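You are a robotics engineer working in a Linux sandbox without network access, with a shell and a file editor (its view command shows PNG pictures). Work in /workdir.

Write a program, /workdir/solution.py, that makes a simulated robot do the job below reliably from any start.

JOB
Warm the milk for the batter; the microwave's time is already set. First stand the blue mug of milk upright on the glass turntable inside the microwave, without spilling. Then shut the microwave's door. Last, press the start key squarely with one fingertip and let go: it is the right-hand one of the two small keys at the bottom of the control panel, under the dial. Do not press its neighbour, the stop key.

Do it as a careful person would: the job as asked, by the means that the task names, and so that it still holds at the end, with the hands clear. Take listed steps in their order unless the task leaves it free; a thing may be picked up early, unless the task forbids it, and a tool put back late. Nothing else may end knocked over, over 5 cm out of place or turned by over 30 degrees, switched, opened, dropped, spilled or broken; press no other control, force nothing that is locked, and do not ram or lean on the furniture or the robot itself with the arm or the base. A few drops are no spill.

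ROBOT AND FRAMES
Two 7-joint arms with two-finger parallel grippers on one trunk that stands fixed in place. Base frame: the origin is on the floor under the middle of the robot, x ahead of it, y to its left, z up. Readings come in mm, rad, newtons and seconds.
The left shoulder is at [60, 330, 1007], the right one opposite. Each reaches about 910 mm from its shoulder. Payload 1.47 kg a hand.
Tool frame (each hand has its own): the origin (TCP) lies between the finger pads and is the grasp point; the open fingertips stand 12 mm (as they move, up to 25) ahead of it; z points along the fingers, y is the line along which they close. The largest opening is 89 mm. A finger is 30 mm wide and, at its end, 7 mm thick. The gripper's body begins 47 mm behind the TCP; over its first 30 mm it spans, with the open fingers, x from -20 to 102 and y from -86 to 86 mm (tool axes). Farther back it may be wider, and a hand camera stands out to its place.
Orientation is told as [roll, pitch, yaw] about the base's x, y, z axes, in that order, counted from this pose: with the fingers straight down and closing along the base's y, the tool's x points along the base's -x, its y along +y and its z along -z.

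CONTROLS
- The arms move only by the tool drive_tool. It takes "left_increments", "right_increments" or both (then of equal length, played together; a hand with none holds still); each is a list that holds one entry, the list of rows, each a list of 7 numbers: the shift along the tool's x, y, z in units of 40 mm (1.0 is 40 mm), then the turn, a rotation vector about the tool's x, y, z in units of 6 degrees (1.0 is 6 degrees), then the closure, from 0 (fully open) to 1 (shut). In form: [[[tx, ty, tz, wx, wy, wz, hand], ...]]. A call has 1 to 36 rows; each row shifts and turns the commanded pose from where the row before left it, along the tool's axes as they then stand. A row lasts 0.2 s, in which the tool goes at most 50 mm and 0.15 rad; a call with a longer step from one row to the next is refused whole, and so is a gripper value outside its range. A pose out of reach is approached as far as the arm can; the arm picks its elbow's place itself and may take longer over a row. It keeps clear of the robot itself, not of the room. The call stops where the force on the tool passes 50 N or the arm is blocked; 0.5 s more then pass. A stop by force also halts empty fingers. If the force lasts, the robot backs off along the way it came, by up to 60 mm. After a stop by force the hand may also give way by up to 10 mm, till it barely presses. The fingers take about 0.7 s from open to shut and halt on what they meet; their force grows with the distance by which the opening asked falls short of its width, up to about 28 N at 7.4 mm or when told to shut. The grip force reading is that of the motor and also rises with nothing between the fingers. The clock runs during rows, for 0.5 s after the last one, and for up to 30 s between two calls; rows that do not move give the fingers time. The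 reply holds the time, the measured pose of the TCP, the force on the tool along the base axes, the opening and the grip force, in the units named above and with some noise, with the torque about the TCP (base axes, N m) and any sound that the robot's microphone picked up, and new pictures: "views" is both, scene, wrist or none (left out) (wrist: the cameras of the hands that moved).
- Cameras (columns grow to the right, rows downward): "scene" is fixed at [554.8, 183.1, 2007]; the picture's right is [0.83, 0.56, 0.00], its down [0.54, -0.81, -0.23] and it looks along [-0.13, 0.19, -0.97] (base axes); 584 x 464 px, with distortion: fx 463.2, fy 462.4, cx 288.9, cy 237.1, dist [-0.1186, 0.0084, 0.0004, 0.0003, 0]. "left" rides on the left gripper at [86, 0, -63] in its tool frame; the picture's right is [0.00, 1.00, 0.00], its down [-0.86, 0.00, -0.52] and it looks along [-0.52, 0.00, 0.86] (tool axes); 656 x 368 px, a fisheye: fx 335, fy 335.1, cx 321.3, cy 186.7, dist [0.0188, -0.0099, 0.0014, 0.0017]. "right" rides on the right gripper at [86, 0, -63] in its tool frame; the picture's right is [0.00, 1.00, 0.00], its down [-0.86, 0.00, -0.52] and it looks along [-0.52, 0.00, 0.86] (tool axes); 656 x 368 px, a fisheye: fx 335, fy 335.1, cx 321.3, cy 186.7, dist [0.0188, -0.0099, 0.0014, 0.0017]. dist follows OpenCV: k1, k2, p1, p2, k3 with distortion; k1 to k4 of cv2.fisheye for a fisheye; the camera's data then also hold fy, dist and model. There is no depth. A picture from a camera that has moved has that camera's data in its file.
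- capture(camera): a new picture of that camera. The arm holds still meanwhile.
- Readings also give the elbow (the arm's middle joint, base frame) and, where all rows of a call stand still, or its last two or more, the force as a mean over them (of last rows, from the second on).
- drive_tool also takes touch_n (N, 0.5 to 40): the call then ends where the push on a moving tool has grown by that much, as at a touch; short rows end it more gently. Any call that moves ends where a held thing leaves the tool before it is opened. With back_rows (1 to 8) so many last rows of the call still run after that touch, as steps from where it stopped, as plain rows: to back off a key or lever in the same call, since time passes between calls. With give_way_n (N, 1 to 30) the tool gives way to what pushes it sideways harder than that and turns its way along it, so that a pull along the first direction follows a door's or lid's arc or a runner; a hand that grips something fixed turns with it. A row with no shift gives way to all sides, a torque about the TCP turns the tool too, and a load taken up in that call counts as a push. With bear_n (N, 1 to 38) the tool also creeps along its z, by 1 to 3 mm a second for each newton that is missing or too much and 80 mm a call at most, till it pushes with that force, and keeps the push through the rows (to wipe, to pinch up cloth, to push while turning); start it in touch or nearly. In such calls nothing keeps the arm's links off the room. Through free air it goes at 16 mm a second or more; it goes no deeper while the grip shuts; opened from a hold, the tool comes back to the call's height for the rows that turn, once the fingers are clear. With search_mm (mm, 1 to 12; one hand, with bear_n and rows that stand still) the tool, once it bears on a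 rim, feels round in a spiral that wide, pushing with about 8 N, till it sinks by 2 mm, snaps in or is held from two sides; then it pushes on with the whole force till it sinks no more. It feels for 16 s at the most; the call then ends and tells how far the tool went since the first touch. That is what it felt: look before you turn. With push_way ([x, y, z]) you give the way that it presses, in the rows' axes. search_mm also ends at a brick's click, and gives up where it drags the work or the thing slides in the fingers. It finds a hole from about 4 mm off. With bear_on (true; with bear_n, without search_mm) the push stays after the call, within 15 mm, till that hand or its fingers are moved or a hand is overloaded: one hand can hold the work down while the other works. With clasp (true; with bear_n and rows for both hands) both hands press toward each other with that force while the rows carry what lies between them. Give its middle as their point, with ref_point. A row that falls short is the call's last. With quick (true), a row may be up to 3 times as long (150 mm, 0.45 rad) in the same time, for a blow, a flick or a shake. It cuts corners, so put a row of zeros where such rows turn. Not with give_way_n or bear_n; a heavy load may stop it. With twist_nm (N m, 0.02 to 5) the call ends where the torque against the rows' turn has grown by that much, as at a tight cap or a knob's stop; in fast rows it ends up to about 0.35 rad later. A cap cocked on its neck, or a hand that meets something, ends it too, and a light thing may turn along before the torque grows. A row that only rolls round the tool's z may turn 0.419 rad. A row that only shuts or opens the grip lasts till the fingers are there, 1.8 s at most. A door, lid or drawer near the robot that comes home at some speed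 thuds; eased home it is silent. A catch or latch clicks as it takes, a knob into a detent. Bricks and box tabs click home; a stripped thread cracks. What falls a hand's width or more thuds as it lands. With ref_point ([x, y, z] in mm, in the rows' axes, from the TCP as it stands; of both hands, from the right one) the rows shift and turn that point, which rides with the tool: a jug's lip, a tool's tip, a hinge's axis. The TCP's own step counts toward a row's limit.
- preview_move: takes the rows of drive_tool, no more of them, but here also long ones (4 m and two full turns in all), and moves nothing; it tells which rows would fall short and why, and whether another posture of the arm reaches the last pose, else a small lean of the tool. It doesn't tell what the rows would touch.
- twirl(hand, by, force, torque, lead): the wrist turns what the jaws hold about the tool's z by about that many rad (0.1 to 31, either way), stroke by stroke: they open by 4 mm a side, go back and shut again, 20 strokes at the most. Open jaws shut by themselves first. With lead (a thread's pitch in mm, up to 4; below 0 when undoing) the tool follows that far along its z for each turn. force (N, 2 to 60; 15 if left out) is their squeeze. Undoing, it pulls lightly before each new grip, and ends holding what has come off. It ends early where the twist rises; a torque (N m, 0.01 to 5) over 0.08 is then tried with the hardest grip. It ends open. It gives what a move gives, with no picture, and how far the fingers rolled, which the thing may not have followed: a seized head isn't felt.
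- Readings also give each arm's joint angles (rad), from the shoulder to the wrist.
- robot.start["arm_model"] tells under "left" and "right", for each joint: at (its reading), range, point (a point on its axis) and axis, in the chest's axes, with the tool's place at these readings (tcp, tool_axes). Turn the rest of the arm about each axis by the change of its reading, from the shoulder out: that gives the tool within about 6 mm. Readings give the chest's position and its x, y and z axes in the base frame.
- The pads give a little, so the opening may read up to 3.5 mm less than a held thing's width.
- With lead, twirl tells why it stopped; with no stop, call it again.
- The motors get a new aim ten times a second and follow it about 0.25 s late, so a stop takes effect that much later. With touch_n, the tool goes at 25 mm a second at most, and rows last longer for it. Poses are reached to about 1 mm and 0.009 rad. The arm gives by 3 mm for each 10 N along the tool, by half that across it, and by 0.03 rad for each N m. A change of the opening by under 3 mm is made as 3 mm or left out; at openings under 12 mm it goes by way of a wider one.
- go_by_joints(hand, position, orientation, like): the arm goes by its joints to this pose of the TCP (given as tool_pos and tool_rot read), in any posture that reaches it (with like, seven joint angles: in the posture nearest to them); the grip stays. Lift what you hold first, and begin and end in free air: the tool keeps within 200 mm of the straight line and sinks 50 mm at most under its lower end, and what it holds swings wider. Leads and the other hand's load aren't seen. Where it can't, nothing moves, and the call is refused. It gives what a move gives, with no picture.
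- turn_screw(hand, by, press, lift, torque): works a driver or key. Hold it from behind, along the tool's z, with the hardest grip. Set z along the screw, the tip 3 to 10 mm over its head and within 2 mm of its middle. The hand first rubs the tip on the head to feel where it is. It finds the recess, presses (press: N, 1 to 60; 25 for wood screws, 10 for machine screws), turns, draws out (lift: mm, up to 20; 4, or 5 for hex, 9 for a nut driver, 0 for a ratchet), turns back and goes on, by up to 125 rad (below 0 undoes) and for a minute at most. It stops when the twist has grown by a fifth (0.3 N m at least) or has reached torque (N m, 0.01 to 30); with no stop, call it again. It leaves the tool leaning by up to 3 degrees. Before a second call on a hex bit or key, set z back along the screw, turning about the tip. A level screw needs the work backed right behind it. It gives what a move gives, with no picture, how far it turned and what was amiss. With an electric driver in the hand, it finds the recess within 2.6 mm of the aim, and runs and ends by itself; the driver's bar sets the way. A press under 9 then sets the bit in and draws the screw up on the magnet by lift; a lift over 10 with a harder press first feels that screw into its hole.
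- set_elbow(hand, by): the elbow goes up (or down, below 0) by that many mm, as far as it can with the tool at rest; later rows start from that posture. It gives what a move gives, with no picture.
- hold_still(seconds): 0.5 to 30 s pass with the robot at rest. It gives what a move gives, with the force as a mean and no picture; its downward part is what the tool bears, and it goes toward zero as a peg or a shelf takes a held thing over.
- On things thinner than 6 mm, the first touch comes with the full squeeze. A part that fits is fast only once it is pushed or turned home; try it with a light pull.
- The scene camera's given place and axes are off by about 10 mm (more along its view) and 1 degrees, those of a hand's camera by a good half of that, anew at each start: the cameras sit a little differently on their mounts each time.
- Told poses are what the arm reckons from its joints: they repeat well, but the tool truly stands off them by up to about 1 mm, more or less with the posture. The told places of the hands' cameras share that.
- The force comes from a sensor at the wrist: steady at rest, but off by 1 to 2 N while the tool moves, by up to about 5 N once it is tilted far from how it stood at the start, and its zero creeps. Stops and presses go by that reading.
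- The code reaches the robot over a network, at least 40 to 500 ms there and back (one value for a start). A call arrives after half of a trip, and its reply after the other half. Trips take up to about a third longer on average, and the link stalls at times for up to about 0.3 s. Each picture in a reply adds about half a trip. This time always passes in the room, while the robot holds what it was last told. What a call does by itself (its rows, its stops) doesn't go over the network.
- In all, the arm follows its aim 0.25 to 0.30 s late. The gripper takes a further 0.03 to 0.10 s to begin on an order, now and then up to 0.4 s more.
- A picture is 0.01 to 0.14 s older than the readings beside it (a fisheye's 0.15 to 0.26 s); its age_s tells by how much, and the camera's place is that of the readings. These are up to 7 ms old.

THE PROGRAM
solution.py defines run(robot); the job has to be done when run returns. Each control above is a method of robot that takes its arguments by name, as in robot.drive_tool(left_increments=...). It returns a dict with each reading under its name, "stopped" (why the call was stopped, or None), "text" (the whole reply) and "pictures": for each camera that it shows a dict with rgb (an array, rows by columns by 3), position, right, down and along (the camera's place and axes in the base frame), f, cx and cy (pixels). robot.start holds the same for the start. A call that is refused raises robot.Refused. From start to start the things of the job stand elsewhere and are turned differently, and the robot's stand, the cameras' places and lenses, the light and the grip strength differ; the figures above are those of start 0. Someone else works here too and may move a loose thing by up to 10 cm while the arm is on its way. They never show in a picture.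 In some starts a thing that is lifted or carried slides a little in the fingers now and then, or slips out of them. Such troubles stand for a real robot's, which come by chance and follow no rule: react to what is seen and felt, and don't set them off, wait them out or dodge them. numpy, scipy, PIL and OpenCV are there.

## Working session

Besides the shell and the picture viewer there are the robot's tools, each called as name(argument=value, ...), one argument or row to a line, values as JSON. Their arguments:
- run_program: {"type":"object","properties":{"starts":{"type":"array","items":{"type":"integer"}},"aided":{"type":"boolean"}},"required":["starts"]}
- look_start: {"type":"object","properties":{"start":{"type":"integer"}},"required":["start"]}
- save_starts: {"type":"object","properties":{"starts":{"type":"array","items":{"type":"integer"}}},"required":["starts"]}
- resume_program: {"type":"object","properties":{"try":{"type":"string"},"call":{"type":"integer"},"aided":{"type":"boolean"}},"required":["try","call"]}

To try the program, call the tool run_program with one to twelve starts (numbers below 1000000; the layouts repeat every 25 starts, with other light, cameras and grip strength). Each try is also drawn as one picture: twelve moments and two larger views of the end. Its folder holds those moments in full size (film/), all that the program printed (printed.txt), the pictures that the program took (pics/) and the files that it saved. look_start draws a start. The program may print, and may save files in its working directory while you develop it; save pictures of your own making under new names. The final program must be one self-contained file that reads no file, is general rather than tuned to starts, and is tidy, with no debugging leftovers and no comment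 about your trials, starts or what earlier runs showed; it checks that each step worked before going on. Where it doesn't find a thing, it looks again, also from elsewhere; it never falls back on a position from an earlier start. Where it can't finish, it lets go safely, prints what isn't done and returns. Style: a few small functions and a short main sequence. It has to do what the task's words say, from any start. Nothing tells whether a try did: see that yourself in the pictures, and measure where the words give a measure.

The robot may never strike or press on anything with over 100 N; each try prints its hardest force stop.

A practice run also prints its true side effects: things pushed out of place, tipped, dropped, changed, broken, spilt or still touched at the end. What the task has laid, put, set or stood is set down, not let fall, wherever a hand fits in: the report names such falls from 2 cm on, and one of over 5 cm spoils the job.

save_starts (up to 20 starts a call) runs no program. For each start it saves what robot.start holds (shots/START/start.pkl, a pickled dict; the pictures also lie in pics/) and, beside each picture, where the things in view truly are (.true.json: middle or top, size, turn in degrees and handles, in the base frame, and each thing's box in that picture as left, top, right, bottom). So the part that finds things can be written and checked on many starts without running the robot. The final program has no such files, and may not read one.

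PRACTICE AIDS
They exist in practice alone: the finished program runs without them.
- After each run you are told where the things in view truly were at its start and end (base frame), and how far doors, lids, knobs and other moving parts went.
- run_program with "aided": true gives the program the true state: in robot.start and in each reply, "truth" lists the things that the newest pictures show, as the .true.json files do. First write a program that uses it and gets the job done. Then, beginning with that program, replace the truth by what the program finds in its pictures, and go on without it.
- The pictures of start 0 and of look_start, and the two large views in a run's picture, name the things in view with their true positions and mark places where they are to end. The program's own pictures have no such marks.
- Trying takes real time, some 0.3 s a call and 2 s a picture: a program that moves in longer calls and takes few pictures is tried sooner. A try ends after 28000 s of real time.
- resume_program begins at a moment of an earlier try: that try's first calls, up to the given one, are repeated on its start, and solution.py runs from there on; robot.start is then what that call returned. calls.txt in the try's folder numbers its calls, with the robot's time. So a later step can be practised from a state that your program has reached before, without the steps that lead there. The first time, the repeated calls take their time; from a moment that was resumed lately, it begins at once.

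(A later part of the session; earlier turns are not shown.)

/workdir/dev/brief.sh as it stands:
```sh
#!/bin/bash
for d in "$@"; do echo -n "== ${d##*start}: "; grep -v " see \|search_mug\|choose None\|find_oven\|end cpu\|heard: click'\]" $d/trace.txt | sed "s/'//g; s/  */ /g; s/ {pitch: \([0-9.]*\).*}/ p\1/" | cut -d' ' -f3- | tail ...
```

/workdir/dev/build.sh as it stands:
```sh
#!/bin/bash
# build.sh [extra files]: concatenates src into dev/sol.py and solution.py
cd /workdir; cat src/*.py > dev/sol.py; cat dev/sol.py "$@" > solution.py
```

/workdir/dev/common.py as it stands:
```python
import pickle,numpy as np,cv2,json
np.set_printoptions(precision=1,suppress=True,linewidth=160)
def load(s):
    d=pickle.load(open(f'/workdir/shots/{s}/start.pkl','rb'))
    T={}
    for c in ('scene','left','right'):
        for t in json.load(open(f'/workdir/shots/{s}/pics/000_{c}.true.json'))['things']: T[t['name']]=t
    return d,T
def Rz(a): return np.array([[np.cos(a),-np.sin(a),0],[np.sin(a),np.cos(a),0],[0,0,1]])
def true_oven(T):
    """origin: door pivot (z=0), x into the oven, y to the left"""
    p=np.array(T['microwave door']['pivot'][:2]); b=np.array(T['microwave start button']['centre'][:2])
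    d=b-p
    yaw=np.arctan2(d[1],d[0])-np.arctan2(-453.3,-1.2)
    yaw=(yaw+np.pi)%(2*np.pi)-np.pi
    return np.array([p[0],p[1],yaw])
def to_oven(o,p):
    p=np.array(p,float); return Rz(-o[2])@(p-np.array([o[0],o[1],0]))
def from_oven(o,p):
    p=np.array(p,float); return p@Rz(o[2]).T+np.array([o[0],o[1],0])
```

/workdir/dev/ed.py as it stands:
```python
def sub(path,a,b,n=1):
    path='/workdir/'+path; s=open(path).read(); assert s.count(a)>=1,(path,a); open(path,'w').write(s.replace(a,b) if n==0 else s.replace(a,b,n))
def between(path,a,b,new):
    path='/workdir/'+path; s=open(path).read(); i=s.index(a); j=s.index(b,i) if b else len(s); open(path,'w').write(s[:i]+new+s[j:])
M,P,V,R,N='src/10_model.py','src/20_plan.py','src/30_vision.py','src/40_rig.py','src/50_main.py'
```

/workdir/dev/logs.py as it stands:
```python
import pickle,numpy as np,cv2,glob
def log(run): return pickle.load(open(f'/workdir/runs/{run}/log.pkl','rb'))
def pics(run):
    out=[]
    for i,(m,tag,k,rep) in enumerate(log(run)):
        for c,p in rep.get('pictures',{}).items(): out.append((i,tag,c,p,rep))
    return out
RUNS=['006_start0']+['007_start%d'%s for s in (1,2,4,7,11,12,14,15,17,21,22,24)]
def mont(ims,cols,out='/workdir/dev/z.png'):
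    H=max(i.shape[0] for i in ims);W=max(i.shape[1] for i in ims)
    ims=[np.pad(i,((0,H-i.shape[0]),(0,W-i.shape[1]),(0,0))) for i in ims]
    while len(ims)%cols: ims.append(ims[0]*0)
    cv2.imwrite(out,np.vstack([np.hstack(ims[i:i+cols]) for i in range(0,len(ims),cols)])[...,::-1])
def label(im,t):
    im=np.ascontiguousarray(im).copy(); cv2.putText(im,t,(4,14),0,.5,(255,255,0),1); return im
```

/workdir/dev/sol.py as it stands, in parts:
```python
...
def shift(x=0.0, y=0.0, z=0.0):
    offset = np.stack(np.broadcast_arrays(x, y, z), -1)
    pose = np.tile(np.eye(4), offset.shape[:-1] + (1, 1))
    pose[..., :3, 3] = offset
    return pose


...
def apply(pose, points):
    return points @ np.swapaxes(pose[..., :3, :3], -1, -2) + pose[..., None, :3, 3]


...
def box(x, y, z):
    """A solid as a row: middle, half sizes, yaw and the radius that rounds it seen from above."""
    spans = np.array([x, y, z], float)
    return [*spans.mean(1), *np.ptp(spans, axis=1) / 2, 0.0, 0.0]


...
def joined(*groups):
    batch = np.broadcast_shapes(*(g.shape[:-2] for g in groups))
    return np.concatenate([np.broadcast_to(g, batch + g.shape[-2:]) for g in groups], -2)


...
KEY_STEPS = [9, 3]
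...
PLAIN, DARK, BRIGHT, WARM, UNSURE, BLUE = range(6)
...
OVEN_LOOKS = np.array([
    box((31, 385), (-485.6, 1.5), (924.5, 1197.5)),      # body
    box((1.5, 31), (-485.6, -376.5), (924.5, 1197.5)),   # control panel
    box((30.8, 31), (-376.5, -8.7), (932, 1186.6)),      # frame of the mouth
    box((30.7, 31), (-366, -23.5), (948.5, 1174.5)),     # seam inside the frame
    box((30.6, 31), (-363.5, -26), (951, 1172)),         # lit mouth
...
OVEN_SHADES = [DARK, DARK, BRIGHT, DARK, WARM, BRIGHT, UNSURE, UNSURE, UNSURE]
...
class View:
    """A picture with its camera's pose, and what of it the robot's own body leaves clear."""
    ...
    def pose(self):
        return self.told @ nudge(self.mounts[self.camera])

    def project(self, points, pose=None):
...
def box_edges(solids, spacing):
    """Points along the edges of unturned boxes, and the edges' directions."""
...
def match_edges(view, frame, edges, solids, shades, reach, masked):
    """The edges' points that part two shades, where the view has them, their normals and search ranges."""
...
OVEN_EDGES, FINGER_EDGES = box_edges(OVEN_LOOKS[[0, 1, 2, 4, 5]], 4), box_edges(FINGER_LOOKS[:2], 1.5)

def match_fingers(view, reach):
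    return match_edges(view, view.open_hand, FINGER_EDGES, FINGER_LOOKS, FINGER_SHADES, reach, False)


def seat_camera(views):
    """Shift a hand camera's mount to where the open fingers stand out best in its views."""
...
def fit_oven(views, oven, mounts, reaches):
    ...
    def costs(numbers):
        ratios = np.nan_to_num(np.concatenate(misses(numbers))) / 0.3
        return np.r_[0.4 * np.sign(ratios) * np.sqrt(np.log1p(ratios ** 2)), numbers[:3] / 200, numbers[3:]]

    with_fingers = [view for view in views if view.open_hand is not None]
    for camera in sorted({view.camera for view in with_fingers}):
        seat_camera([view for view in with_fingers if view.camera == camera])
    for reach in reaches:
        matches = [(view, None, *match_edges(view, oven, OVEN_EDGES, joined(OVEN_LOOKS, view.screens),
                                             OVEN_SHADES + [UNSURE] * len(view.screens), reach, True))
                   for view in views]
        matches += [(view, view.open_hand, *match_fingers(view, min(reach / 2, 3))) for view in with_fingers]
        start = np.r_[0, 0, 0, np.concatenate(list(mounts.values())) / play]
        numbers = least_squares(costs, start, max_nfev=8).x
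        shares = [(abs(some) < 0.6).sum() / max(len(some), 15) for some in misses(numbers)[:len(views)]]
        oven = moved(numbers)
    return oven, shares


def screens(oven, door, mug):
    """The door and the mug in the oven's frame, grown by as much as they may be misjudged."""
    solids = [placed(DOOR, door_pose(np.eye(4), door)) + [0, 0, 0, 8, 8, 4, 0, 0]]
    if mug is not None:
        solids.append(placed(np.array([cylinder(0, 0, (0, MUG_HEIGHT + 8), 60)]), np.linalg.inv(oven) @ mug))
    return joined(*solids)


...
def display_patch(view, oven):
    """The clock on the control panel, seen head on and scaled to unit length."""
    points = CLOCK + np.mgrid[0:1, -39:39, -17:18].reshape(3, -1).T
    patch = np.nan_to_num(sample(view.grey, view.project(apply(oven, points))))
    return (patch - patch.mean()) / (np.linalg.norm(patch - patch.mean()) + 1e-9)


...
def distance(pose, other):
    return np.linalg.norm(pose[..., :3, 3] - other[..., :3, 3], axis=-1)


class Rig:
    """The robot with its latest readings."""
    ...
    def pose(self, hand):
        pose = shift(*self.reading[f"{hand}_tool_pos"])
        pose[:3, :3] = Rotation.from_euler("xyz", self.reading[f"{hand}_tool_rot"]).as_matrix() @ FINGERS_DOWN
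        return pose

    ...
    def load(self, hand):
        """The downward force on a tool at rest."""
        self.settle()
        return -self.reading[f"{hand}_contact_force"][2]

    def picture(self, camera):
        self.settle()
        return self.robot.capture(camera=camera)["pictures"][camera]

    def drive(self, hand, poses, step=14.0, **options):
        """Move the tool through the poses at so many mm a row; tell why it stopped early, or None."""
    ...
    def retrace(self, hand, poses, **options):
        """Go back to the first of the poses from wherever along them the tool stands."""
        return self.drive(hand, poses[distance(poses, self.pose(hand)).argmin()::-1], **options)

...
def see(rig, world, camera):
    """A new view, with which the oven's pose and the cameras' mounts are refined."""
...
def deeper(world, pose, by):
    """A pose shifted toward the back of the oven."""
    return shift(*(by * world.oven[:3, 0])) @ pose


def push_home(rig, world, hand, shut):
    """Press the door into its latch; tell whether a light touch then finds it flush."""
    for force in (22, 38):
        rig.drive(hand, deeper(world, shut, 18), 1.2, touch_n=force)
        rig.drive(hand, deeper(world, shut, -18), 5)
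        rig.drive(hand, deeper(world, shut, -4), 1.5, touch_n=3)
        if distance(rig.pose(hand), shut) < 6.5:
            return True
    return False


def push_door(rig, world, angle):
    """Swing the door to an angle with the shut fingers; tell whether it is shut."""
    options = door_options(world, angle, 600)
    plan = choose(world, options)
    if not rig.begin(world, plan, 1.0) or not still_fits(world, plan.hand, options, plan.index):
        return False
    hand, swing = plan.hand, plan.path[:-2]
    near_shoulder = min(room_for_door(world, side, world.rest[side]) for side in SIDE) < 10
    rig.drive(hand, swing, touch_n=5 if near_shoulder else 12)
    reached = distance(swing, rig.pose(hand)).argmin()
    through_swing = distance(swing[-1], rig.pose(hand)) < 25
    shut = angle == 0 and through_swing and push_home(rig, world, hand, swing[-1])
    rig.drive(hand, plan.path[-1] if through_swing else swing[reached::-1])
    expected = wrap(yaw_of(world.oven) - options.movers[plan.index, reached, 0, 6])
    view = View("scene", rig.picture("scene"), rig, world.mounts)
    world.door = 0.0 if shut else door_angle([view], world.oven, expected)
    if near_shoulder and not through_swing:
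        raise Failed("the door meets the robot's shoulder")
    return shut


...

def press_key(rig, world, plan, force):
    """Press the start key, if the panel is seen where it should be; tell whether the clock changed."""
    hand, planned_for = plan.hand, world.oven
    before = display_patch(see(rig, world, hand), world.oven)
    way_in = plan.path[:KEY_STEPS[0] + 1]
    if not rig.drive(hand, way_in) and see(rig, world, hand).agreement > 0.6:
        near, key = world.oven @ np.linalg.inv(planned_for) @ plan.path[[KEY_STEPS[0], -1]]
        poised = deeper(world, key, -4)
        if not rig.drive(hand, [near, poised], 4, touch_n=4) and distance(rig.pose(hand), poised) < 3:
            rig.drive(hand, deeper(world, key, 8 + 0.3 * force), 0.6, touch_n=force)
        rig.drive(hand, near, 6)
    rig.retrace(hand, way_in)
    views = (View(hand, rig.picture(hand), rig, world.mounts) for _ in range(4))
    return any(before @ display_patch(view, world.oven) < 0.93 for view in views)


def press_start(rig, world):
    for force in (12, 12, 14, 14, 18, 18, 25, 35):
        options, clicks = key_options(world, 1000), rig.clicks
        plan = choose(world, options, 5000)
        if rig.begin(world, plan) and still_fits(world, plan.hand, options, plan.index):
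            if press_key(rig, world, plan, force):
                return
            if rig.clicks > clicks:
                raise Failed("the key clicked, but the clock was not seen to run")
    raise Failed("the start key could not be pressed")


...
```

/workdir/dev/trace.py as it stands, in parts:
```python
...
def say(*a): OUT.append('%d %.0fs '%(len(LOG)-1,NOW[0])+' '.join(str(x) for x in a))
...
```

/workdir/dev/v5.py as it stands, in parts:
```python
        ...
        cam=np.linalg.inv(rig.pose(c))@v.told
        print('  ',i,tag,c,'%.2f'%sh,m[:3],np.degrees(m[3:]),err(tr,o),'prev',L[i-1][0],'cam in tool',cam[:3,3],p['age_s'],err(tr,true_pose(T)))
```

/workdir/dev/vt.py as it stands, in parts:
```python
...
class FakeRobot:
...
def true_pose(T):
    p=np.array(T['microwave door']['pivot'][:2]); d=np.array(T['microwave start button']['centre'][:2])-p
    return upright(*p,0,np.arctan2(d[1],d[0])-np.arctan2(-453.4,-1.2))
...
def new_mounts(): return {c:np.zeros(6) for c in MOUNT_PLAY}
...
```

run_program(
  starts=[8032],
  aided=true,
)

```text
start 8032: the program ran to its end; ended at 702 s after 293 calls; force stops 0; side effects: none; picture: runs/050_start8032/film.png
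truly, at the start (base frame, mm): mug middle [701.0, -237.0, 957.0], turned 167.0 degrees; microwave plate top [956.0, 197.0, 962.0], turned -87.0 degrees; microwave door middle [563.0, 388.0, 1061.0], turned to 100.0 degrees (shut 0.0, open 100.0); microwave start button middle [775.0, -73.0, 959.0], slid to -0.0 (shut 0.0, open 2.0); microwave stop button middle [772.0, -29.0, 959.0], slid to -0.0 (shut 0.0, open 2.0)
truly, at the end (base frame, mm): mug middle [941.0, 185.0, 1009.0], turned -27.0 degrees; microwave door middle [775.0, 195.0, 1061.0], turned to -0.0 degrees (shut 0.0, open 100.0); microwave start button middle [775.0, -73.0, 959.0], slid to -0.0 (shut 0.0, open 2.0); microwave stop button middle [772.0, -29.0, 959.0], slid to -0.0 (shut 0.0, open 2.0); microwave time dial middle [764.0, -51.0, 1067.0], turned to 30.0 degrees (shut 0.0, open 330.0); stand mixer beater middle [909.0, -334.0, 1036.0], turned to -0.0 degrees (shut 0.0, open 180.0); mixer bowl middle [910.0, -353.0, 1026.0], turned -87.0 degrees
truly, parts that move: microwave door turns from 0 (shut) to 100 (open) degrees: 100 at the start, -0 to 100 on the way, -0 at the end; microwave start button slides from 0 (shut) to 2 (open) mm: -0 at the start, -0 to -0 on the way, -0 at the end; microwave stop button slides from 0 (shut) to 2 (open) mm: -0 at the start, -0 to -0 on the way, -0 at the end; microwave time dial turns from 0 (shut) to 330 (open) degrees: 30 at the start, 30 to 30 on the way, 30 at the end; stand mixer beater turns from 0 (shut) to 180 (open) degrees: -0 at the start, -0 to -0 on the way, -0 at the end; stand mixer head turns from 0 (shut) to 50 (open) degrees: -0 at the start, -0 to -0 on the way, -0 at the end; top kitchen unit drawer slides from 0 (shut) to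 475 (open) mm: 0 at the start, 0 to 0 on the way, 0 at the end; stand mixer speed dial turns from 0 (shut) to 120 (open) degrees: 0 at the start, 0 to 0 on the way, 0 at the end
Not done: pressing the start key; the start key could not be pressed.
```

```bash
cd /workdir; grep " see \|press_key\|find_oven" runs/050_start8032/trace.txt | cut -c1-150
```

```text
0 0s find_oven [-3.6  6.   0.3] door 100.0
13 33s see scene 0.77 [-2.   3.8  0.3]
21 50s see left 0.98 [ 1.4 -0.9  0. ]
32 79s see right 0.99 [ 1.4 -0.9  0. ]
38 99s see right 0.97 [ 1.3 -0.8  0. ]
46 117s see right 0.97 [ 1.3 -0.7  0. ]
52 137s see right 0.71 [ 1.4 -0.8  0. ]
73 192s see right 0.99 [ 1.3 -0.6  0. ]
84 223s see left 0.74 [ 1.3 -1.   0.1]
103 268s see left 1.00 [ 1.6 -0.7  0. ]
110 284s see left 0.99 [ 1.4 -0.8  0. ]
133 343s see left 0.98 [ 1.1 -1.1  0.1]
172 455s see left 0.94 [ 1.1 -1.   0.1]
175 464s see left 0.00 [ 1.1 -1.   0.1]
184 478s press_key False
187 485s see left 0.51 [ 1.1 -0.8  0.1]
190 493s see left 0.00 [ 1.1 -0.7  0.1]
199 507s press_key False
202 514s see left 0.49 [ 1.1 -0.7  0.1]
205 523s see left 0.05 [ 1.1 -0.5  0.1]
214 537s press_key False
217 543s see left 0.65 [ 1.1 -0.2  0.1]
220 552s see left 0.00 [ 1.1 -0.   0.1]
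229 566s press_key False
233 574s see left 0.93 [1.1 0.2 0.1]
236 584s see left 0.04 [1.1 0.4 0.1]
245 598s press_key False
249 606s see left 0.86 [1.1 0.5 0.1]
252 616s see left 0.05 [1.1 0.6 0.1]
261 632s press_key False
265 639s see left 0.83 [1.1 0.6 0.1]
268 650s see left 0.05 [1.1 0.7 0.1]
277 667s press_key False
281 674s see left 0.68 [1.1 0.9 0.1]
284 685s see left 0.05 [1.1 1.  0.1]
293 701s press_key False
```

```bash
cd /workdir/dev; cat > w11.py <<'EOF'
from vt import *
import pickle
d='../runs/050_start8032'; L=pickle.load(open(d+'/log.pkl','rb')); S=pickle.load(open(d+'/states.pkl','rb'))
np.set_printoptions(precision=3)
T=[]
for k,c,oven,mounts,scr,ag in S:
    print(k,c,mounts[c],round(ag,2))
    if k not in (133,172,175,187): continue
    p=L[k][3]['pictures'][c]; v=View(c,p,Rig(FakeRobot(L[k-1][3])),mounts)
    pts,found,normals,ranges=match_edges(v,oven,OVEN_EDGES,joined(OVEN_LOOKS,scr),OVEN_SHADES+[UNSURE]*len(scr),3,True)
    im=(255*(p['rgb']/255.)**.6).astype(np.uint8); im[v.clear<.5]=im[v.clear<.5]*[1,.8,.8]
    for a,b in zip(v.project(apply(oven,pts)),found):
        cv2.circle(im,tuple(np.round(a).astype(int)),1,(0,255,0),-1)
        if np.isfinite(b[0]): cv2.circle(im,tuple(np.round(b).astype(int)),1,(255,0,0),-1)
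    pts,found,_,_=match_fingers(v,1.5)
    for a in v.project(apply(v.open_hand,pts)): cv2.circle(im,tuple(np.round(a).astype(int)),1,(0,255,255),-1)
    T.append(im[...,::-1])
cv2.imwrite('z.png',np.vstack([np.hstack(T[:2]),np.hstack(T[2:])]))
EOF
OMP_NUM_THREADS=1 python3 w11.py
```

```text
13 scene [-1.52   0.811 -1.386  0.     0.006 -0.007] 0.77
21 left [ 0.127 -3.112  4.068 -0.007 -0.011 -0.008] 0.98
32 right [1.587 6.427 5.756 0.004 0.006 0.001] 0.99
38 right [1.737 6.298 5.849 0.003 0.004 0.001] 0.97
46 right [1.785 6.25  5.795 0.003 0.004 0.001] 0.97
52 right [1.791 6.246 5.816 0.003 0.004 0.001] 0.71
73 right [1.697 6.202 5.877 0.003 0.005 0.001] 0.99
84 left [ 0.502 -3.405  3.24  -0.007 -0.012 -0.008] 0.74
103 left [ 0.453 -3.442  3.243 -0.008 -0.01  -0.007] 1.0
110 left [ 0.354 -3.625  3.141 -0.008 -0.011 -0.007] 0.99
133 left [ 0.417 -3.748  2.95  -0.008 -0.011 -0.007] 0.98
172 left [ 0.413 -3.769  2.861 -0.008 -0.011 -0.007] 0.94
175 left [ 0.423 -3.775  2.814 -0.008 -0.011 -0.008] 0.0
187 left [ 0.411 -3.649  2.63  -0.007 -0.011 -0.008] 0.51
190 left [ 0.419 -3.626  2.6   -0.007 -0.011 -0.008] 0.0
202 left [ 0.267 -3.597  2.552 -0.007 -0.009 -0.008] 0.49
205 left [ 0.272 -3.604  2.503 -0.007 -0.01  -0.008] 0.05
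217 left [ 0.101 -3.547  2.431 -0.007 -0.008 -0.009] 0.65
220 left [ 0.133 -3.538  2.404 -0.007 -0.009 -0.009] 0.0
233 left [ 0.144 -3.538  2.349 -0.007 -0.009 -0.009] 0.93
236 left [ 0.179 -3.537  2.33  -0.007 -0.009 -0.009] 0.04
249 left [ 0.061 -3.348  2.187 -0.005 -0.008 -0.009] 0.86
252 left [ 0.11  -3.332  2.173 -0.005 -0.008 -0.008] 0.05
265 left [ 0.07  -3.265  2.115 -0.005 -0.008 -0.008] 0.83
268 left [ 0.106 -3.256  2.105 -0.005 -0.008 -0.008] 0.05
281 left [ 0.061 -3.254  2.1   -0.005 -0.007 -0.008] 0.68
284 left [ 0.062 -3.235  2.098 -0.005 -0.007 -0.008] 0.05
```

View /workdir/dev/z.png

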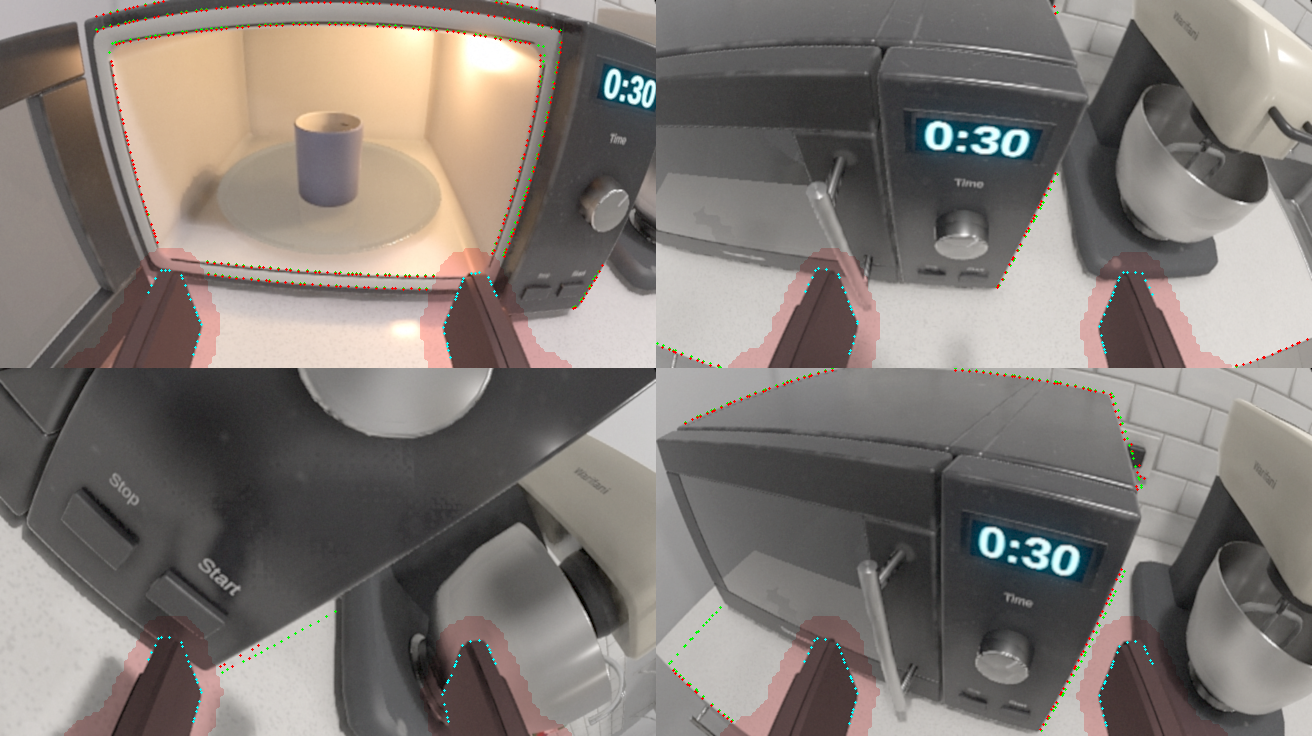

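```bash
cd /workdir/dev; cat > w12.py <<'EOF'
from vt import *
import pickle
d='../runs/050_start8032'; L=pickle.load(open(d+'/log.pkl','rb')); S=pickle.load(open(d+'/states.pkl','rb'))
np.set_printoptions(precision=3)
T=[]
for k,c,oven,mounts,scr,ag in S:
    if k not in (175,190,205,284): continue
    if k==175:
        print([t for t in L[k][3]['truth'] if 'start' in t['name']])
        for j in range(k-3,k+1): print(j,L[j][0],L[j][3]['text'][:700].replace('\n',' | '),'\n')
    p=L[k][3]['pictures'][c]; v=View(c,p,Rig(FakeRobot(L[k-1][3])),mounts)
    print(k,'cam in tool',(np.linalg.inv(v.open_hand)@v.told)[:3,3],'cam in oven',(np.linalg.inv(oven)@v.pose)[:3,3])
    im=(255*(p['rgb']/255.)**.5).astype(np.uint8)
    B=np.array([box((-3,-2.9),(-453.5-16,-453.5+16),(951,967)),box((-3,-2.9),(-409.5-16,-409.5+16),(951,967)),box((1.5, 1.6), (-485.6, -376.5), (924.5, 1197.5))])
    for a in v.project(apply(oven,box_edges(B,2)[0])): cv2.circle(im,tuple(np.round(a).astype(int)),1,(0,255,0),-1)
    T.append(im[...,::-1])
cv2.imwrite('z.png',np.vstack([np.hstack(T[:2]),np.hstack(T[2:])]))
EOF
OMP_NUM_THREADS=1 python3 w12.py; cd ..; for f in runs/0[234]*/trace.txt; do grep -B3 display_patch $f | grep " see " | tail -1 | awk '{printf "%s ", $5}'; done
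```

```text
[{'name': 'microwave start button', 'centre': [775.0, -73.0, 959.0], 'handles': [[773.0, -73.0, 959.0]], 'moves': 'slides', 'axis': [1.0, 0.06, 0.0], 'now': -0.0, 'shut_open': [0.0, 2.0]}]
172 capture taken 

173 drive_tool t: 462.9 | left_tool_pos: [748.4, -111.3, 991.8] | left_tool_rot: [1.48, 0.705, -1.573] | left_contact_force: [0.2, 0.9, -0.3] | left_wrist_torque: [0.01, -0.04, -0.12] | left_finger_gap: 88.8 | left_finger_force: 0.0 | left_joint angles: [1.396, 1.491, -1.478, 1.335, -0.105, 0.126, 2.447] | left_elbow: [161.9, 50.9, 1026.0] | right_tool_pos: [55.1, -328.4, 1782.3] | right_tool_rot: [-2.868, 0.122, 0.864] | right_contact_force: [0.5, 0.1, -0.2] | right_wrist_torque: [0.0, -0.1, 0.01] | right_finger_gap: 88.8 | right_finger_force: 0.0 | right_joint angles: [-0.276, -0.902, 0.01, 1.702, 0.033, -0.501, 1.091] | right_elbow: [-130.0, -276.0, 1230.1] | left joints allow a turn about the tool's z of: [6.109, -1.222] | chest position 

174 hold_still t: 464.1 | left_tool_pos: [748.4, -111.1, 991.5] | left_tool_rot: [1.48, 0.707, -1.574] | left_contact_force: [0.1, 0.6, -0.1] | left_mean force: [0.17, 0.71, -0.23] | left_wrist_torque: [0.01, -0.01, -0.07] | left_finger_gap: 88.8 | left_finger_force: 0.0 | left_joint angles: [1.396, 1.489, -1.478, 1.335, -0.106, 0.124, 2.447] | left_elbow: [161.9, 50.9, 1026.0] | right_tool_pos: [55.1, -328.5, 1782.3] | right_tool_rot: [-2.868, 0.122, 0.864] | right_contact_force: [0.3, 0.0, -0.3] | right_mean force: [0.36, 0.08, -0.14] | right_wrist_torque: [-0.01, -0.08, 0.01] | right_finger_gap: 88.8 | right_finger_force: 0.1 | right_joint angles: [-0.276, -0.902, 0.01, 1.702, 0.033, -0.501, 1.091] | right_elbow: [-130.0, -276.0, 1230.1] |  

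175 capture taken 

175 cam in tool [ 87.033   0.55  -63.109] cam in oven [ -85.763 -422.2   1053.968]
190 cam in tool [ 87.036   0.572 -62.855] cam in oven [ -84.957 -447.032 1057.783]
205 cam in tool [ 86.87    0.538 -63.028] cam in oven [ -84.93  -432.888 1055.919]
284 cam in tool [ 87.399   0.52  -62.765] cam in oven [ -86.281 -439.085 1058.099]
1.00 1.00 1.00 1.00 1.00 1.00 1.00 1.00 1.00 1.00 1.00 1.00 0.94 1.00 0.95 1.00 1.00 0.94 1.00 
```

View /workdir/dev/z.png

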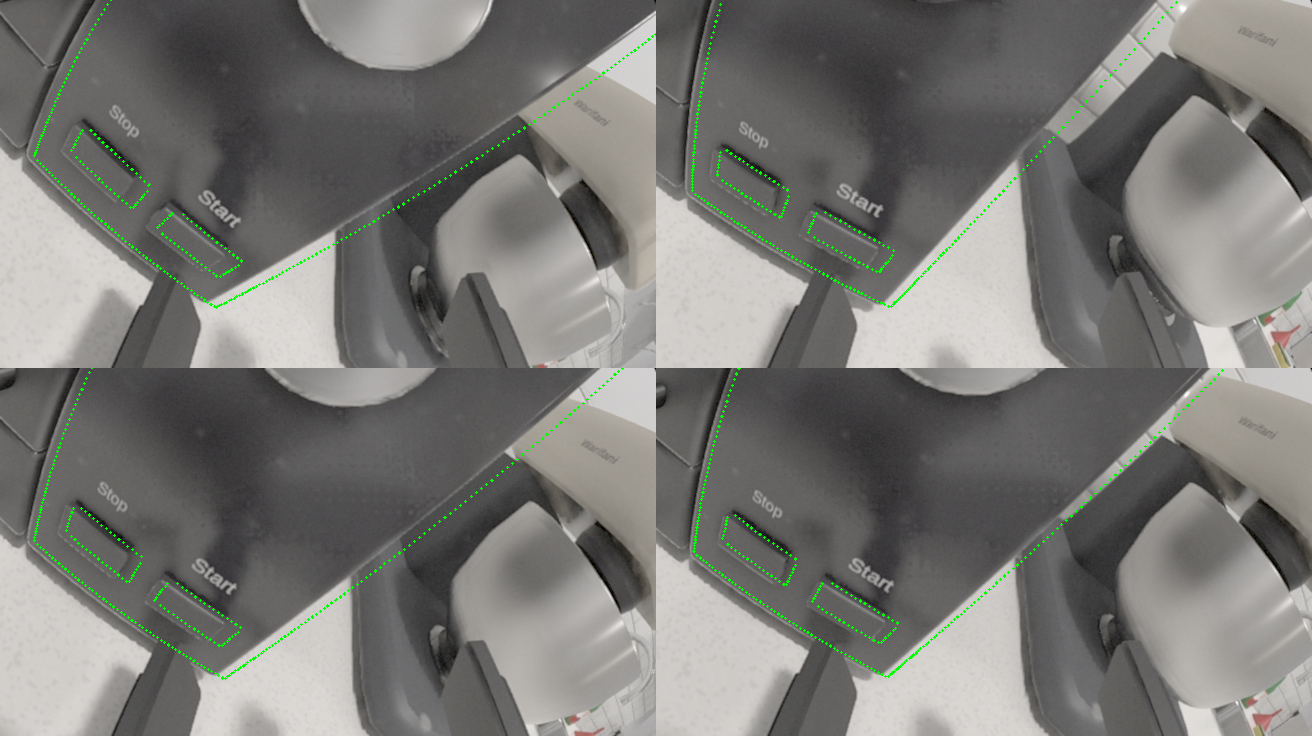

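```bash
cd /workdir; cat > dev/e4.py <<'EOF'
import sys; sys.path.insert(0,'/workdir/dev')
from ed import *
sub(V,'def match_fingers(','''def match_oven(view, oven, reach):
    solids, shades = joined(OVEN_LOOKS, view.screens), OVEN_SHADES + [UNSURE] * len(view.screens)
    return match_edges(view, oven, OVEN_EDGES, solids, shades, reach, True)


def match_fingers(''')
between(V,'        matches = [(view, None, *match_edges','        matches += [','''        matches = [(view, None, *match_oven(view, oven, reach)) for view in views]
''')
sub(V,'def screens(','''def line_up(view, oven):
    """The oven shifted sideways to where one close view shows it, and the share of edges that then fit."""
    points, found, normals, ranges = match_oven(view, oven, 12)
    ovens = oven @ shift(y=np.linspace(-10, 10, 81))
    misses = ((view.project(apply(ovens, points)) - found) * normals).sum(-1) / ranges
    shares = np.nansum(np.exp(-(misses / 0.15) ** 2), 1) / max(len(points), 10)
    return ovens[shares.argmax()], shares.max()


def screens(''')
between(N,'def press_key(','def press_start','''def touch_key(rig, world, hand, poses, force):
    """Press the key, if the panel is seen close by. The poses, before it and on it, are the oven's."""
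    oven, share = line_up(see(rig, world, hand), world.oven)
    if share > 0.5:
        near, key = oven @ poses
        poised = deeper(world, key, -7)
        if not rig.drive(hand, [near, poised], 4, touch_n=4) and distance(rig.pose(hand), poised) < 3:
            rig.drive(hand, deeper(world, key, 8 + 0.3 * force), 0.6, touch_n=force)
        rig.drive(hand, near, 6)


def press_key(rig, world, plan, force):
    """Go from a view of the clock to the start key and back; tell whether the clock changed."""
    hand, way_in = plan.hand, plan.path[:KEY_STEPS[0] + 1]
    poses = np.linalg.inv(world.oven) @ plan.path[[KEY_STEPS[0], -1]]
    before = display_patch(see(rig, world, hand), world.oven)
    if not rig.drive(hand, way_in):
        touch_key(rig, world, hand, poses, force)
    rig.retrace(hand, way_in)
    views = (View(hand, rig.picture(hand), rig, world.mounts) for _ in range(4))
    return any(before @ display_patch(view, world.oven) < 0.93 for view in views)


''')
sub(N,'"""Press the key, if the panel is seen close by. The poses, before it and on it, are the oven\'s."""','"""Line up with the panel and press, given the poses before and on the key in the oven\'s frame."""')
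between(N,'def push_home(','def push_door','''def push_home(rig, world, hand, shut):
    """Press the door into its latch; tell whether a light touch then finds it flush."""
    clicks = rig.clicks
    for force in (22, 38):
        rig.drive(hand, deeper(world, shut, 18), 1.2, touch_n=force)
        rig.drive(hand, deeper(world, shut, -18), 5)
        rig.drive(hand, deeper(world, shut, -4), 1.5, touch_n=3)
        if distance(rig.pose(hand), shut) < (11 if rig.clicks > clicks else 6.5):
            return True
    return False


''')
EOF
python3 dev/e4.py; echo "traced('line_up',lambda r,v,o:('%.2f'%(np.linalg.inv(o)@r[0])[1,3],'%.2f'%r[1]))" >> dev/trace.py; dev/build.sh dev/trace.py; awk 'length>110' dev/sol.py; cd dev; cat > w13.py <<'EOF'
from vt import *
import pickle,glob
out=[]
for f in sorted(glob.glob('../runs/0[2345]*/log.pkl')):
    s=int(f.split('start')[1].split('/')[0]); L=pickle.load(open(f,'rb')); T={}
    for e in L:
        for t in e[3].get('truth',[]): T[t['name']]=t
    if 'microwave start button' not in T: T=C.load(s%25)[1]
    o=true_pose(T); res=[]
    for k,e in enumerate(L):
        if e[0]!='capture' or e[2]['camera']=='scene' or L[k-1][0]!='hold_still': continue
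        c=e[2]['camera']; p=e[3]['pictures'][c]; at=(np.linalg.inv(o)@np.r_[p['position'],1])[:3]
        if np.linalg.norm(at-[-85,-435,1055])>30: continue
        v=View(c,p,Rig(FakeRobot(L[k-1][3])),new_mounts()); v.screens=screens(o,0,None)
        if v.open_hand is None: continue
        seat_camera([v])
        for dy in (0,-6,6) if not res else (0,):
            r=line_up(v,o@shift(y=dy)); res.append('%5.2f/%.2f'%((np.linalg.inv(o)@r[0])[1,3],r[1]))
    if res: print(f[8:-8],*res,flush=True)
EOF
OMP_NUM_THREADS=1 python3 w13.py; cd ..; grep -h -B2 "push_home" runs/*/trace.txt | grep -c "heard: click"; grep -h "push_home" runs/*/trace.txt | awk '{print $4}' | sort | uniq -c
```

```text
029_start2019  2.00/0.91  1.75/0.93  1.75/0.89
029_start5050  2.00/0.95  2.00/0.93  2.00/0.91
029_start5099  1.00/0.97  1.00/0.95  1.00/0.94
029_start5124  0.25/0.99  0.25/0.89  0.25/0.98
029_start5138 -2.00/0.99 -2.00/0.93 -1.75/0.88
029_start5144 -0.25/0.93 -0.25/0.83 -0.25/0.92
029_start5145 -1.00/0.99 -1.00/0.87 -0.75/0.99
032_start3014  1.00/1.00  0.75/0.99  0.75/0.93
032_start4001 -0.50/0.94 -0.50/0.99 -0.50/0.99
032_start4008 10.00/0.76 -16.00/0.02 11.00/0.98
032_start4014  1.25/0.91  1.50/0.96  1.00/0.88
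032_start4015 -1.50/0.95 -1.50/0.90 -1.50/0.92
032_start4016  2.50/0.91  2.75/0.94  2.50/0.96
032_start4026 -0.50/0.93 -0.50/0.85 -0.50/0.90
032_start4039 -3.25/0.88 -3.00/0.81 -2.75/0.95
044_start7030  2.50/0.90  2.50/0.81  2.50/0.96
046_start10 10.00/0.22 -1.00/0.05 10.50/0.70
046_start121 -3.75/0.99 -3.75/0.99 -3.75/0.96
046_start2019 -0.25/0.99 -0.25/0.90 -0.25/1.00
046_start3014  0.50/0.98  0.50/0.98  0.50/0.98
046_start7003  4.75/0.72  4.00/0.65  4.75/0.76
046_start7030  1.75/0.93  1.75/0.85  1.75/0.97
050_start8032  5.75/0.99  4.00/0.42  5.75/0.92  5.50/0.93  3.00/1.00  2.75/0.99  4.75/0.94  5.75/0.93  5.25/0.94  5.75/0.94
43
     46 True
```

```bash
cd /workdir; cat > dev/presspic.py <<'EOF'
_drive=Rig.drive
def drive(s,h,p,step=14.0,**k):
    r=_drive(s,h,p,step,**k)
    if step==0.6:
        cv2.imwrite('pressed.png',(255*(s.robot.capture(camera=h)['pictures'][h]['rgb'][...,::-1]/255.)**.55).astype(np.uint8))
        say('press force',s.reading[h+'_contact_force'])
    return r
Rig.drive=drive
EOF
dev/build.sh dev/trace.py dev/presspic.py
```

```text
(no output)
```

run_program(
  starts=[8032,7003,4008,10],
  aided=true,
)

```text
start 8032: the program ran to its end; ended at 398 s after 151 calls; force stops 0; side effects: none; picture: runs/051_start8032/film.png
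truly, at the start (base frame, mm): mug middle [701.0, -237.0, 957.0], turned 167.0 degrees; microwave plate top [956.0, 197.0, 962.0], turned -87.0 degrees; microwave door middle [563.0, 388.0, 1061.0], turned to 100.0 degrees (shut 0.0, open 100.0); microwave start button middle [775.0, -73.0, 959.0], slid to -0.0 (shut 0.0, open 2.0); microwave stop button middle [772.0, -29.0, 959.0], slid to -0.0 (shut 0.0, open 2.0)
truly, at the end (base frame, mm): mug middle [966.0, 200.0, 1009.0], turned 43.0 degrees; microwave door middle [775.0, 195.0, 1061.0], turned to -0.0 degrees (shut 0.0, open 100.0); microwave start button middle [775.0, -73.0, 959.0], slid to -0.0 (shut 0.0, open 2.0); microwave stop button middle [772.0, -29.0, 959.0], slid to -0.0 (shut 0.0, open 2.0); microwave time dial middle [764.0, -51.0, 1067.0], turned to 30.0 degrees (shut 0.0, open 330.0)
truly, parts that move: microwave door turns from 0 (shut) to 100 (open) degrees: 100 at the start, -0 to 100 on the way, -0 at the end; microwave start button slides from 0 (shut) to 2 (open) mm: -0 at the start, -0 to 1.6 on the way, -0 at the end; microwave stop button slides from 0 (shut) to 2 (open) mm: -0 at the start, -0 to -0 on the way, -0 at the end; microwave time dial turns from 0 (shut) to 330 (open) degrees: 30 at the start, 30 to 30 on the way, 30 at the end; stand mixer beater turns from 0 (shut) to 180 (open) degrees: -0 at the start, -0 to -0 on the way, -0 at the end; stand mixer head turns from 0 (shut) to 50 (open) degrees: -0 at the start, -0 to -0 on the way, -0 at the end; top kitchen unit drawer slides from 0 (shut) to 475 (open) mm: 0 at the start, 0 to 0 on the way, 0 at the end; stand mixer speed dial turns from 0 (shut) to 120 (open) degrees: 0 at the start, 0 to 0 on the way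, 0 at the end

start 7003: the program ran to its end; ended at 415 s after 171 calls; force stops 0; side effects: none; picture: runs/051_start7003/film.png
truly, at the start (base frame, mm): mug middle [726.0, -357.0, 957.0], turned -72.0 degrees; microwave plate top [951.0, 144.0, 962.0], turned -86.0 degrees; microwave door middle [557.0, 332.0, 1061.0], turned to 100.0 degrees (shut 0.0, open 100.0); microwave start button middle [772.0, -126.0, 959.0], slid to -0.0 (shut 0.0, open 2.0); microwave stop button middle [769.0, -82.0, 959.0], slid to -0.0 (shut 0.0, open 2.0); microwave time dial middle [761.0, -105.0, 1067.0], turned to 30.0 degrees (shut 0.0, open 330.0)
truly, at the end (base frame, mm): mug middle [952.0, 123.0, 1009.0], turned 24.0 degrees; microwave door middle [771.0, 141.0, 1061.0], turned to -0.0 degrees (shut 0.0, open 100.0); microwave start button middle [772.0, -126.0, 959.0], slid to -0.0 (shut 0.0, open 2.0); microwave stop button middle [769.0, -82.0, 959.0], slid to -0.0 (shut 0.0, open 2.0); microwave time dial middle [761.0, -105.0, 1067.0], turned to 30.0 degrees (shut 0.0, open 330.0); stand mixer beater middle [908.0, -387.0, 1036.0], turned to -0.0 degrees (shut 0.0, open 180.0); mixer bowl middle [909.0, -406.0, 1026.0], turned -86.0 degrees; stand mixer head middle [989.0, -382.0, 1196.0], turned to -0.0 degrees (shut 0.0, open 50.0)
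truly, parts that move: microwave door turns from 0 (shut) to 100 (open) degrees: 100 at the start, -0 to 100 on the way, -0 at the end; microwave start button slides from 0 (shut) to 2 (open) mm: -0 at the start, -0 to 2 on the way, -0 at the end; microwave stop button slides from 0 (shut) to 2 (open) mm: -0 at the start, -0 to -0 on the way, -0 at the end; microwave time dial turns from 0 (shut) to 330 (open) degrees: 30 at the start, 30 to 30 on the way, 30 at the end; stand mixer beater turns from 0 (shut) to 180 (open) degrees: -0 at the start, -0 to -0 on the way, -0 at the end; stand mixer head turns from 0 (shut) to 50 (open) degrees: -0 at the start, -0 to -0 on the way, -0 at the end; top kitchen unit drawer slides from 0 (shut) to 475 (open) mm: 0 at the start, 0 to 0 on the way, 0 at the end; second kitchen unit drawer slides from 0 (shut) to 475 (open) mm: 0 at the start, 0 to 0 on the way, 0 at the end

start 4008: the program ran to its end; ended at 345 s after 129 calls; force stops 0; side effects: none; picture: runs/051_start4008/film.png
truly, at the start (base frame, mm): mug middle [428.0, -541.0, 957.0], turned 48.0 degrees; microwave plate top [769.0, -631.0, 962.0], turned -138.0 degrees; microwave door middle [672.0, -205.0, 1061.0], turned to 100.0 degrees (shut 0.0, open 100.0); microwave start button middle [445.0, -658.0, 959.0], slid to -0.0 (shut 0.0, open 2.0); microwave stop button middle [478.0, -629.0, 959.0], slid to -0.0 (shut 0.0, open 2.0); microwave time dial middle [455.0, -637.0, 1067.0], turned to 30.0 degrees (shut 0.0, open 330.0)
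truly, at the end (base frame, mm): mug middle [760.0, -606.0, 1009.0], turned 90.0 degrees; microwave plate top [769.0, -631.0, 962.0], turned -41.0 degrees; microwave door middle [654.0, -492.0, 1061.0], turned to -0.0 degrees (shut 0.0, open 100.0); microwave start button middle [445.0, -658.0, 959.0], slid to -0.0 (shut 0.0, open 2.0); microwave stop button middle [478.0, -629.0, 959.0], slid to -0.0 (shut 0.0, open 2.0); microwave time dial middle [455.0, -637.0, 1067.0], turned to 30.0 degrees (shut 0.0, open 330.0); stand mixer beater middle [325.0, -927.0, 1036.0], turned to -0.0 degrees (shut 0.0, open 180.0); mixer bowl middle [311.0, -939.0, 1026.0], turned -138.0 degrees; stand mixer head middle [379.0, -987.0, 1196.0], turned to -0.0 degrees (shut 0.0, open 50.0); microwave turntable middle [769.0, -631.0, 958.0], turned to 457.0 degrees (shut 0.0, open 90.0)
truly, parts that move: microwave door turns from 0 (shut) to 100 (open) degrees: 100 at the start, -0 to 100 on the way, -0 at the end; microwave start button slides from 0 (shut) to 2 (open) mm: -0 at the start, -0 to 1.6 on the way, -0 at the end; microwave stop button slides from 0 (shut) to 2 (open) mm: -0 at the start, -0 to -0 on the way, -0 at the end; microwave time dial turns from 0 (shut) to 330 (open) degrees: 30 at the start, 30 to 30 on the way, 30 at the end; stand mixer head turns from 0 (shut) to 50 (open) degrees: -0 at the start, -0 to -0 on the way, -0 at the end; stand mixer beater turns from 0 (shut) to 180 (open) degrees: -0 at the start, -0 to -0 on the way, -0 at the end; top kitchen unit drawer slides from 0 (shut) to 475 (open) mm: 0 at the start, 0 to 0 on the way, 0 at the end; microwave turntable turns from 0 (shut) to 90 (open) degrees: 0 at the start, 0 to 457 on the way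, 457 at the end

start 10: the program ran to its end; ended at 541 s after 226 calls; force stops 0; side effects: none; picture: runs/051_start10/film.png
truly, at the start (base frame, mm): mug middle [488.0, 177.0, 957.0], turned -173.0 degrees; microwave plate top [749.0, 305.0, 962.0], turned -84.0 degrees; microwave door middle [349.0, 480.0, 1061.0], turned to 100.0 degrees (shut 0.0, open 100.0); microwave start button middle [579.0, 28.0, 959.0], slid to -0.0 (shut 0.0, open 2.0); microwave stop button middle [575.0, 72.0, 959.0], slid to -0.0 (shut 0.0, open 2.0); microwave time dial middle [568.0, 49.0, 1067.0], turned to 30.0 degrees (shut 0.0, open 330.0); stand mixer beater middle [724.0, -228.0, 1036.0], turned to -0.0 degrees (shut 0.0, open 180.0); mixer bowl middle [726.0, -246.0, 1026.0], turned -84.0 degrees
truly, at the end (base frame, mm): mug middle [762.0, 298.0, 1009.0], turned 20.0 degrees; microwave door middle [569.0, 295.0, 1061.0], turned to -0.0 degrees (shut 0.0, open 100.0); microwave start button middle [579.0, 28.0, 959.0], slid to -0.0 (shut 0.0, open 2.0); microwave stop button middle [575.0, 72.0, 959.0], slid to -0.0 (shut 0.0, open 2.0); microwave time dial middle [568.0, 49.0, 1067.0], turned to 30.0 degrees (shut 0.0, open 330.0); stand mixer beater middle [724.0, -228.0, 1036.0], turned to -0.0 degrees (shut 0.0, open 180.0); mixer bowl middle [726.0, -246.0, 1026.0], turned -84.0 degrees
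truly, parts that move: microwave door turns from 0 (shut) to 100 (open) degrees: 100 at the start, -0 to 100 on the way, -0 at the end; microwave start button slides from 0 (shut) to 2 (open) mm: -0 at the start, -0 to 2 on the way, -0 at the end; microwave stop button slides from 0 (shut) to 2 (open) mm: -0 at the start, -0 to -0 on the way, -0 at the end; microwave time dial turns from 0 (shut) to 330 (open) degrees: 30 at the start, 30 to 30 on the way, 30 at the end; stand mixer beater turns from 0 (shut) to 180 (open) degrees: -0 at the start, -0 to -0 on the way, -0 at the end; stand mixer head turns from 0 (shut) to 50 (open) degrees: -0 at the start, -0 to -0 on the way, -0 at the end; microwave turntable turns from 0 (shut) to 90 (open) degrees: 0 at the start, 0 to 189.4 on the way, 189.4 at the end; top kitchen unit drawer slides from 0 (shut) to 475 (open) mm: 0 at the start, 0 to 0 on the way, 0 at the end
```

```bash
cd /workdir; dev/brief.sh runs/051_*; python3 - <<'EOF'
import cv2,numpy as np
T=[cv2.imread(f'runs/051_start{s}/pressed.png') for s in (8032,7003,4008,10)]
cv2.imwrite('dev/z.png',np.vstack([np.hstack(T[:2]),np.hstack(T[2:])]))
EOF
```

```text
== 10: plan_carry left 1.38 p1.56;carry False gap 77.3 load -2.0;set_down z 924.4;plan_carry left 1.13 p1.52;carry False gap 77.7 load -0.2;set_down z 922.3;plan_carry left 2.28 p0.1;slide_of -0.4 0.6 0.78;slide_of 33.3 3.3 0.58;carry False gap 78.3 load 4.0;set_down z 946.1;plan_carry left 2.05 p0.18;slide_of 0.8 0.2 0.80;slide_of -0.6 0.5 0.95;carry True gap 78.8 load 4.2;set_down z 962.5;push_door False 45 -> 44.5;push_home True 5.0;push_door True 0 -> 0.0;line_up 0.50 1.00;press force [-1.8, 0.2, 1.9];display_patch 0.865;

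== 4008: plan_carry right 2.72 p0.32;slide_of 0.3 7.5 0.61;slide_of -0.6 1.5 0.78;carry True gap 78.4 load 3.9;set_down z 961.4;push_door False 45 -> 45.0;push_home True 4.0;push_door True 0 -> 0.0;line_up -0.00 0.97;press force [-1.2, 3.1, 0.4];display_patch 0.718;

== 7003: plan_carry right 0.96 p0.33;carry True gap 78.9 load 4.4;set_down z 909.5;plan_carry left 2.94 p0.27;slide_of 0.5 1.0 0.77;slide_of 0.9 0.3 0.87;carry True gap 78.4 load 3.6;set_down z 963.3;push_door False 45 -> 44.5;push_home True 4.0;push_door True 0 -> 0.0;line_up -1.75 0.94;press force [-1.6, 0.6, 0.6];display_patch 0.839;

== 8032: plan_carry right 3.80 p0.89;carry True gap 79.2 load 4.0;set_down z 910.0;plan_carry left 1.94 p0.22;slide_of 1.5 1.1 0.65;slide_of 1.3 1.0 0.80;carry True gap 76.8 load 3.7;set_down z 962.3;push_door False 45 -> 45.0;push_home True 3.9;push_door True 0 -> 0.0;still_fits NO lost;line_up 4.25 0.95;press force [-4.3, 0.9, -0.1];display_patch 0.722;
```

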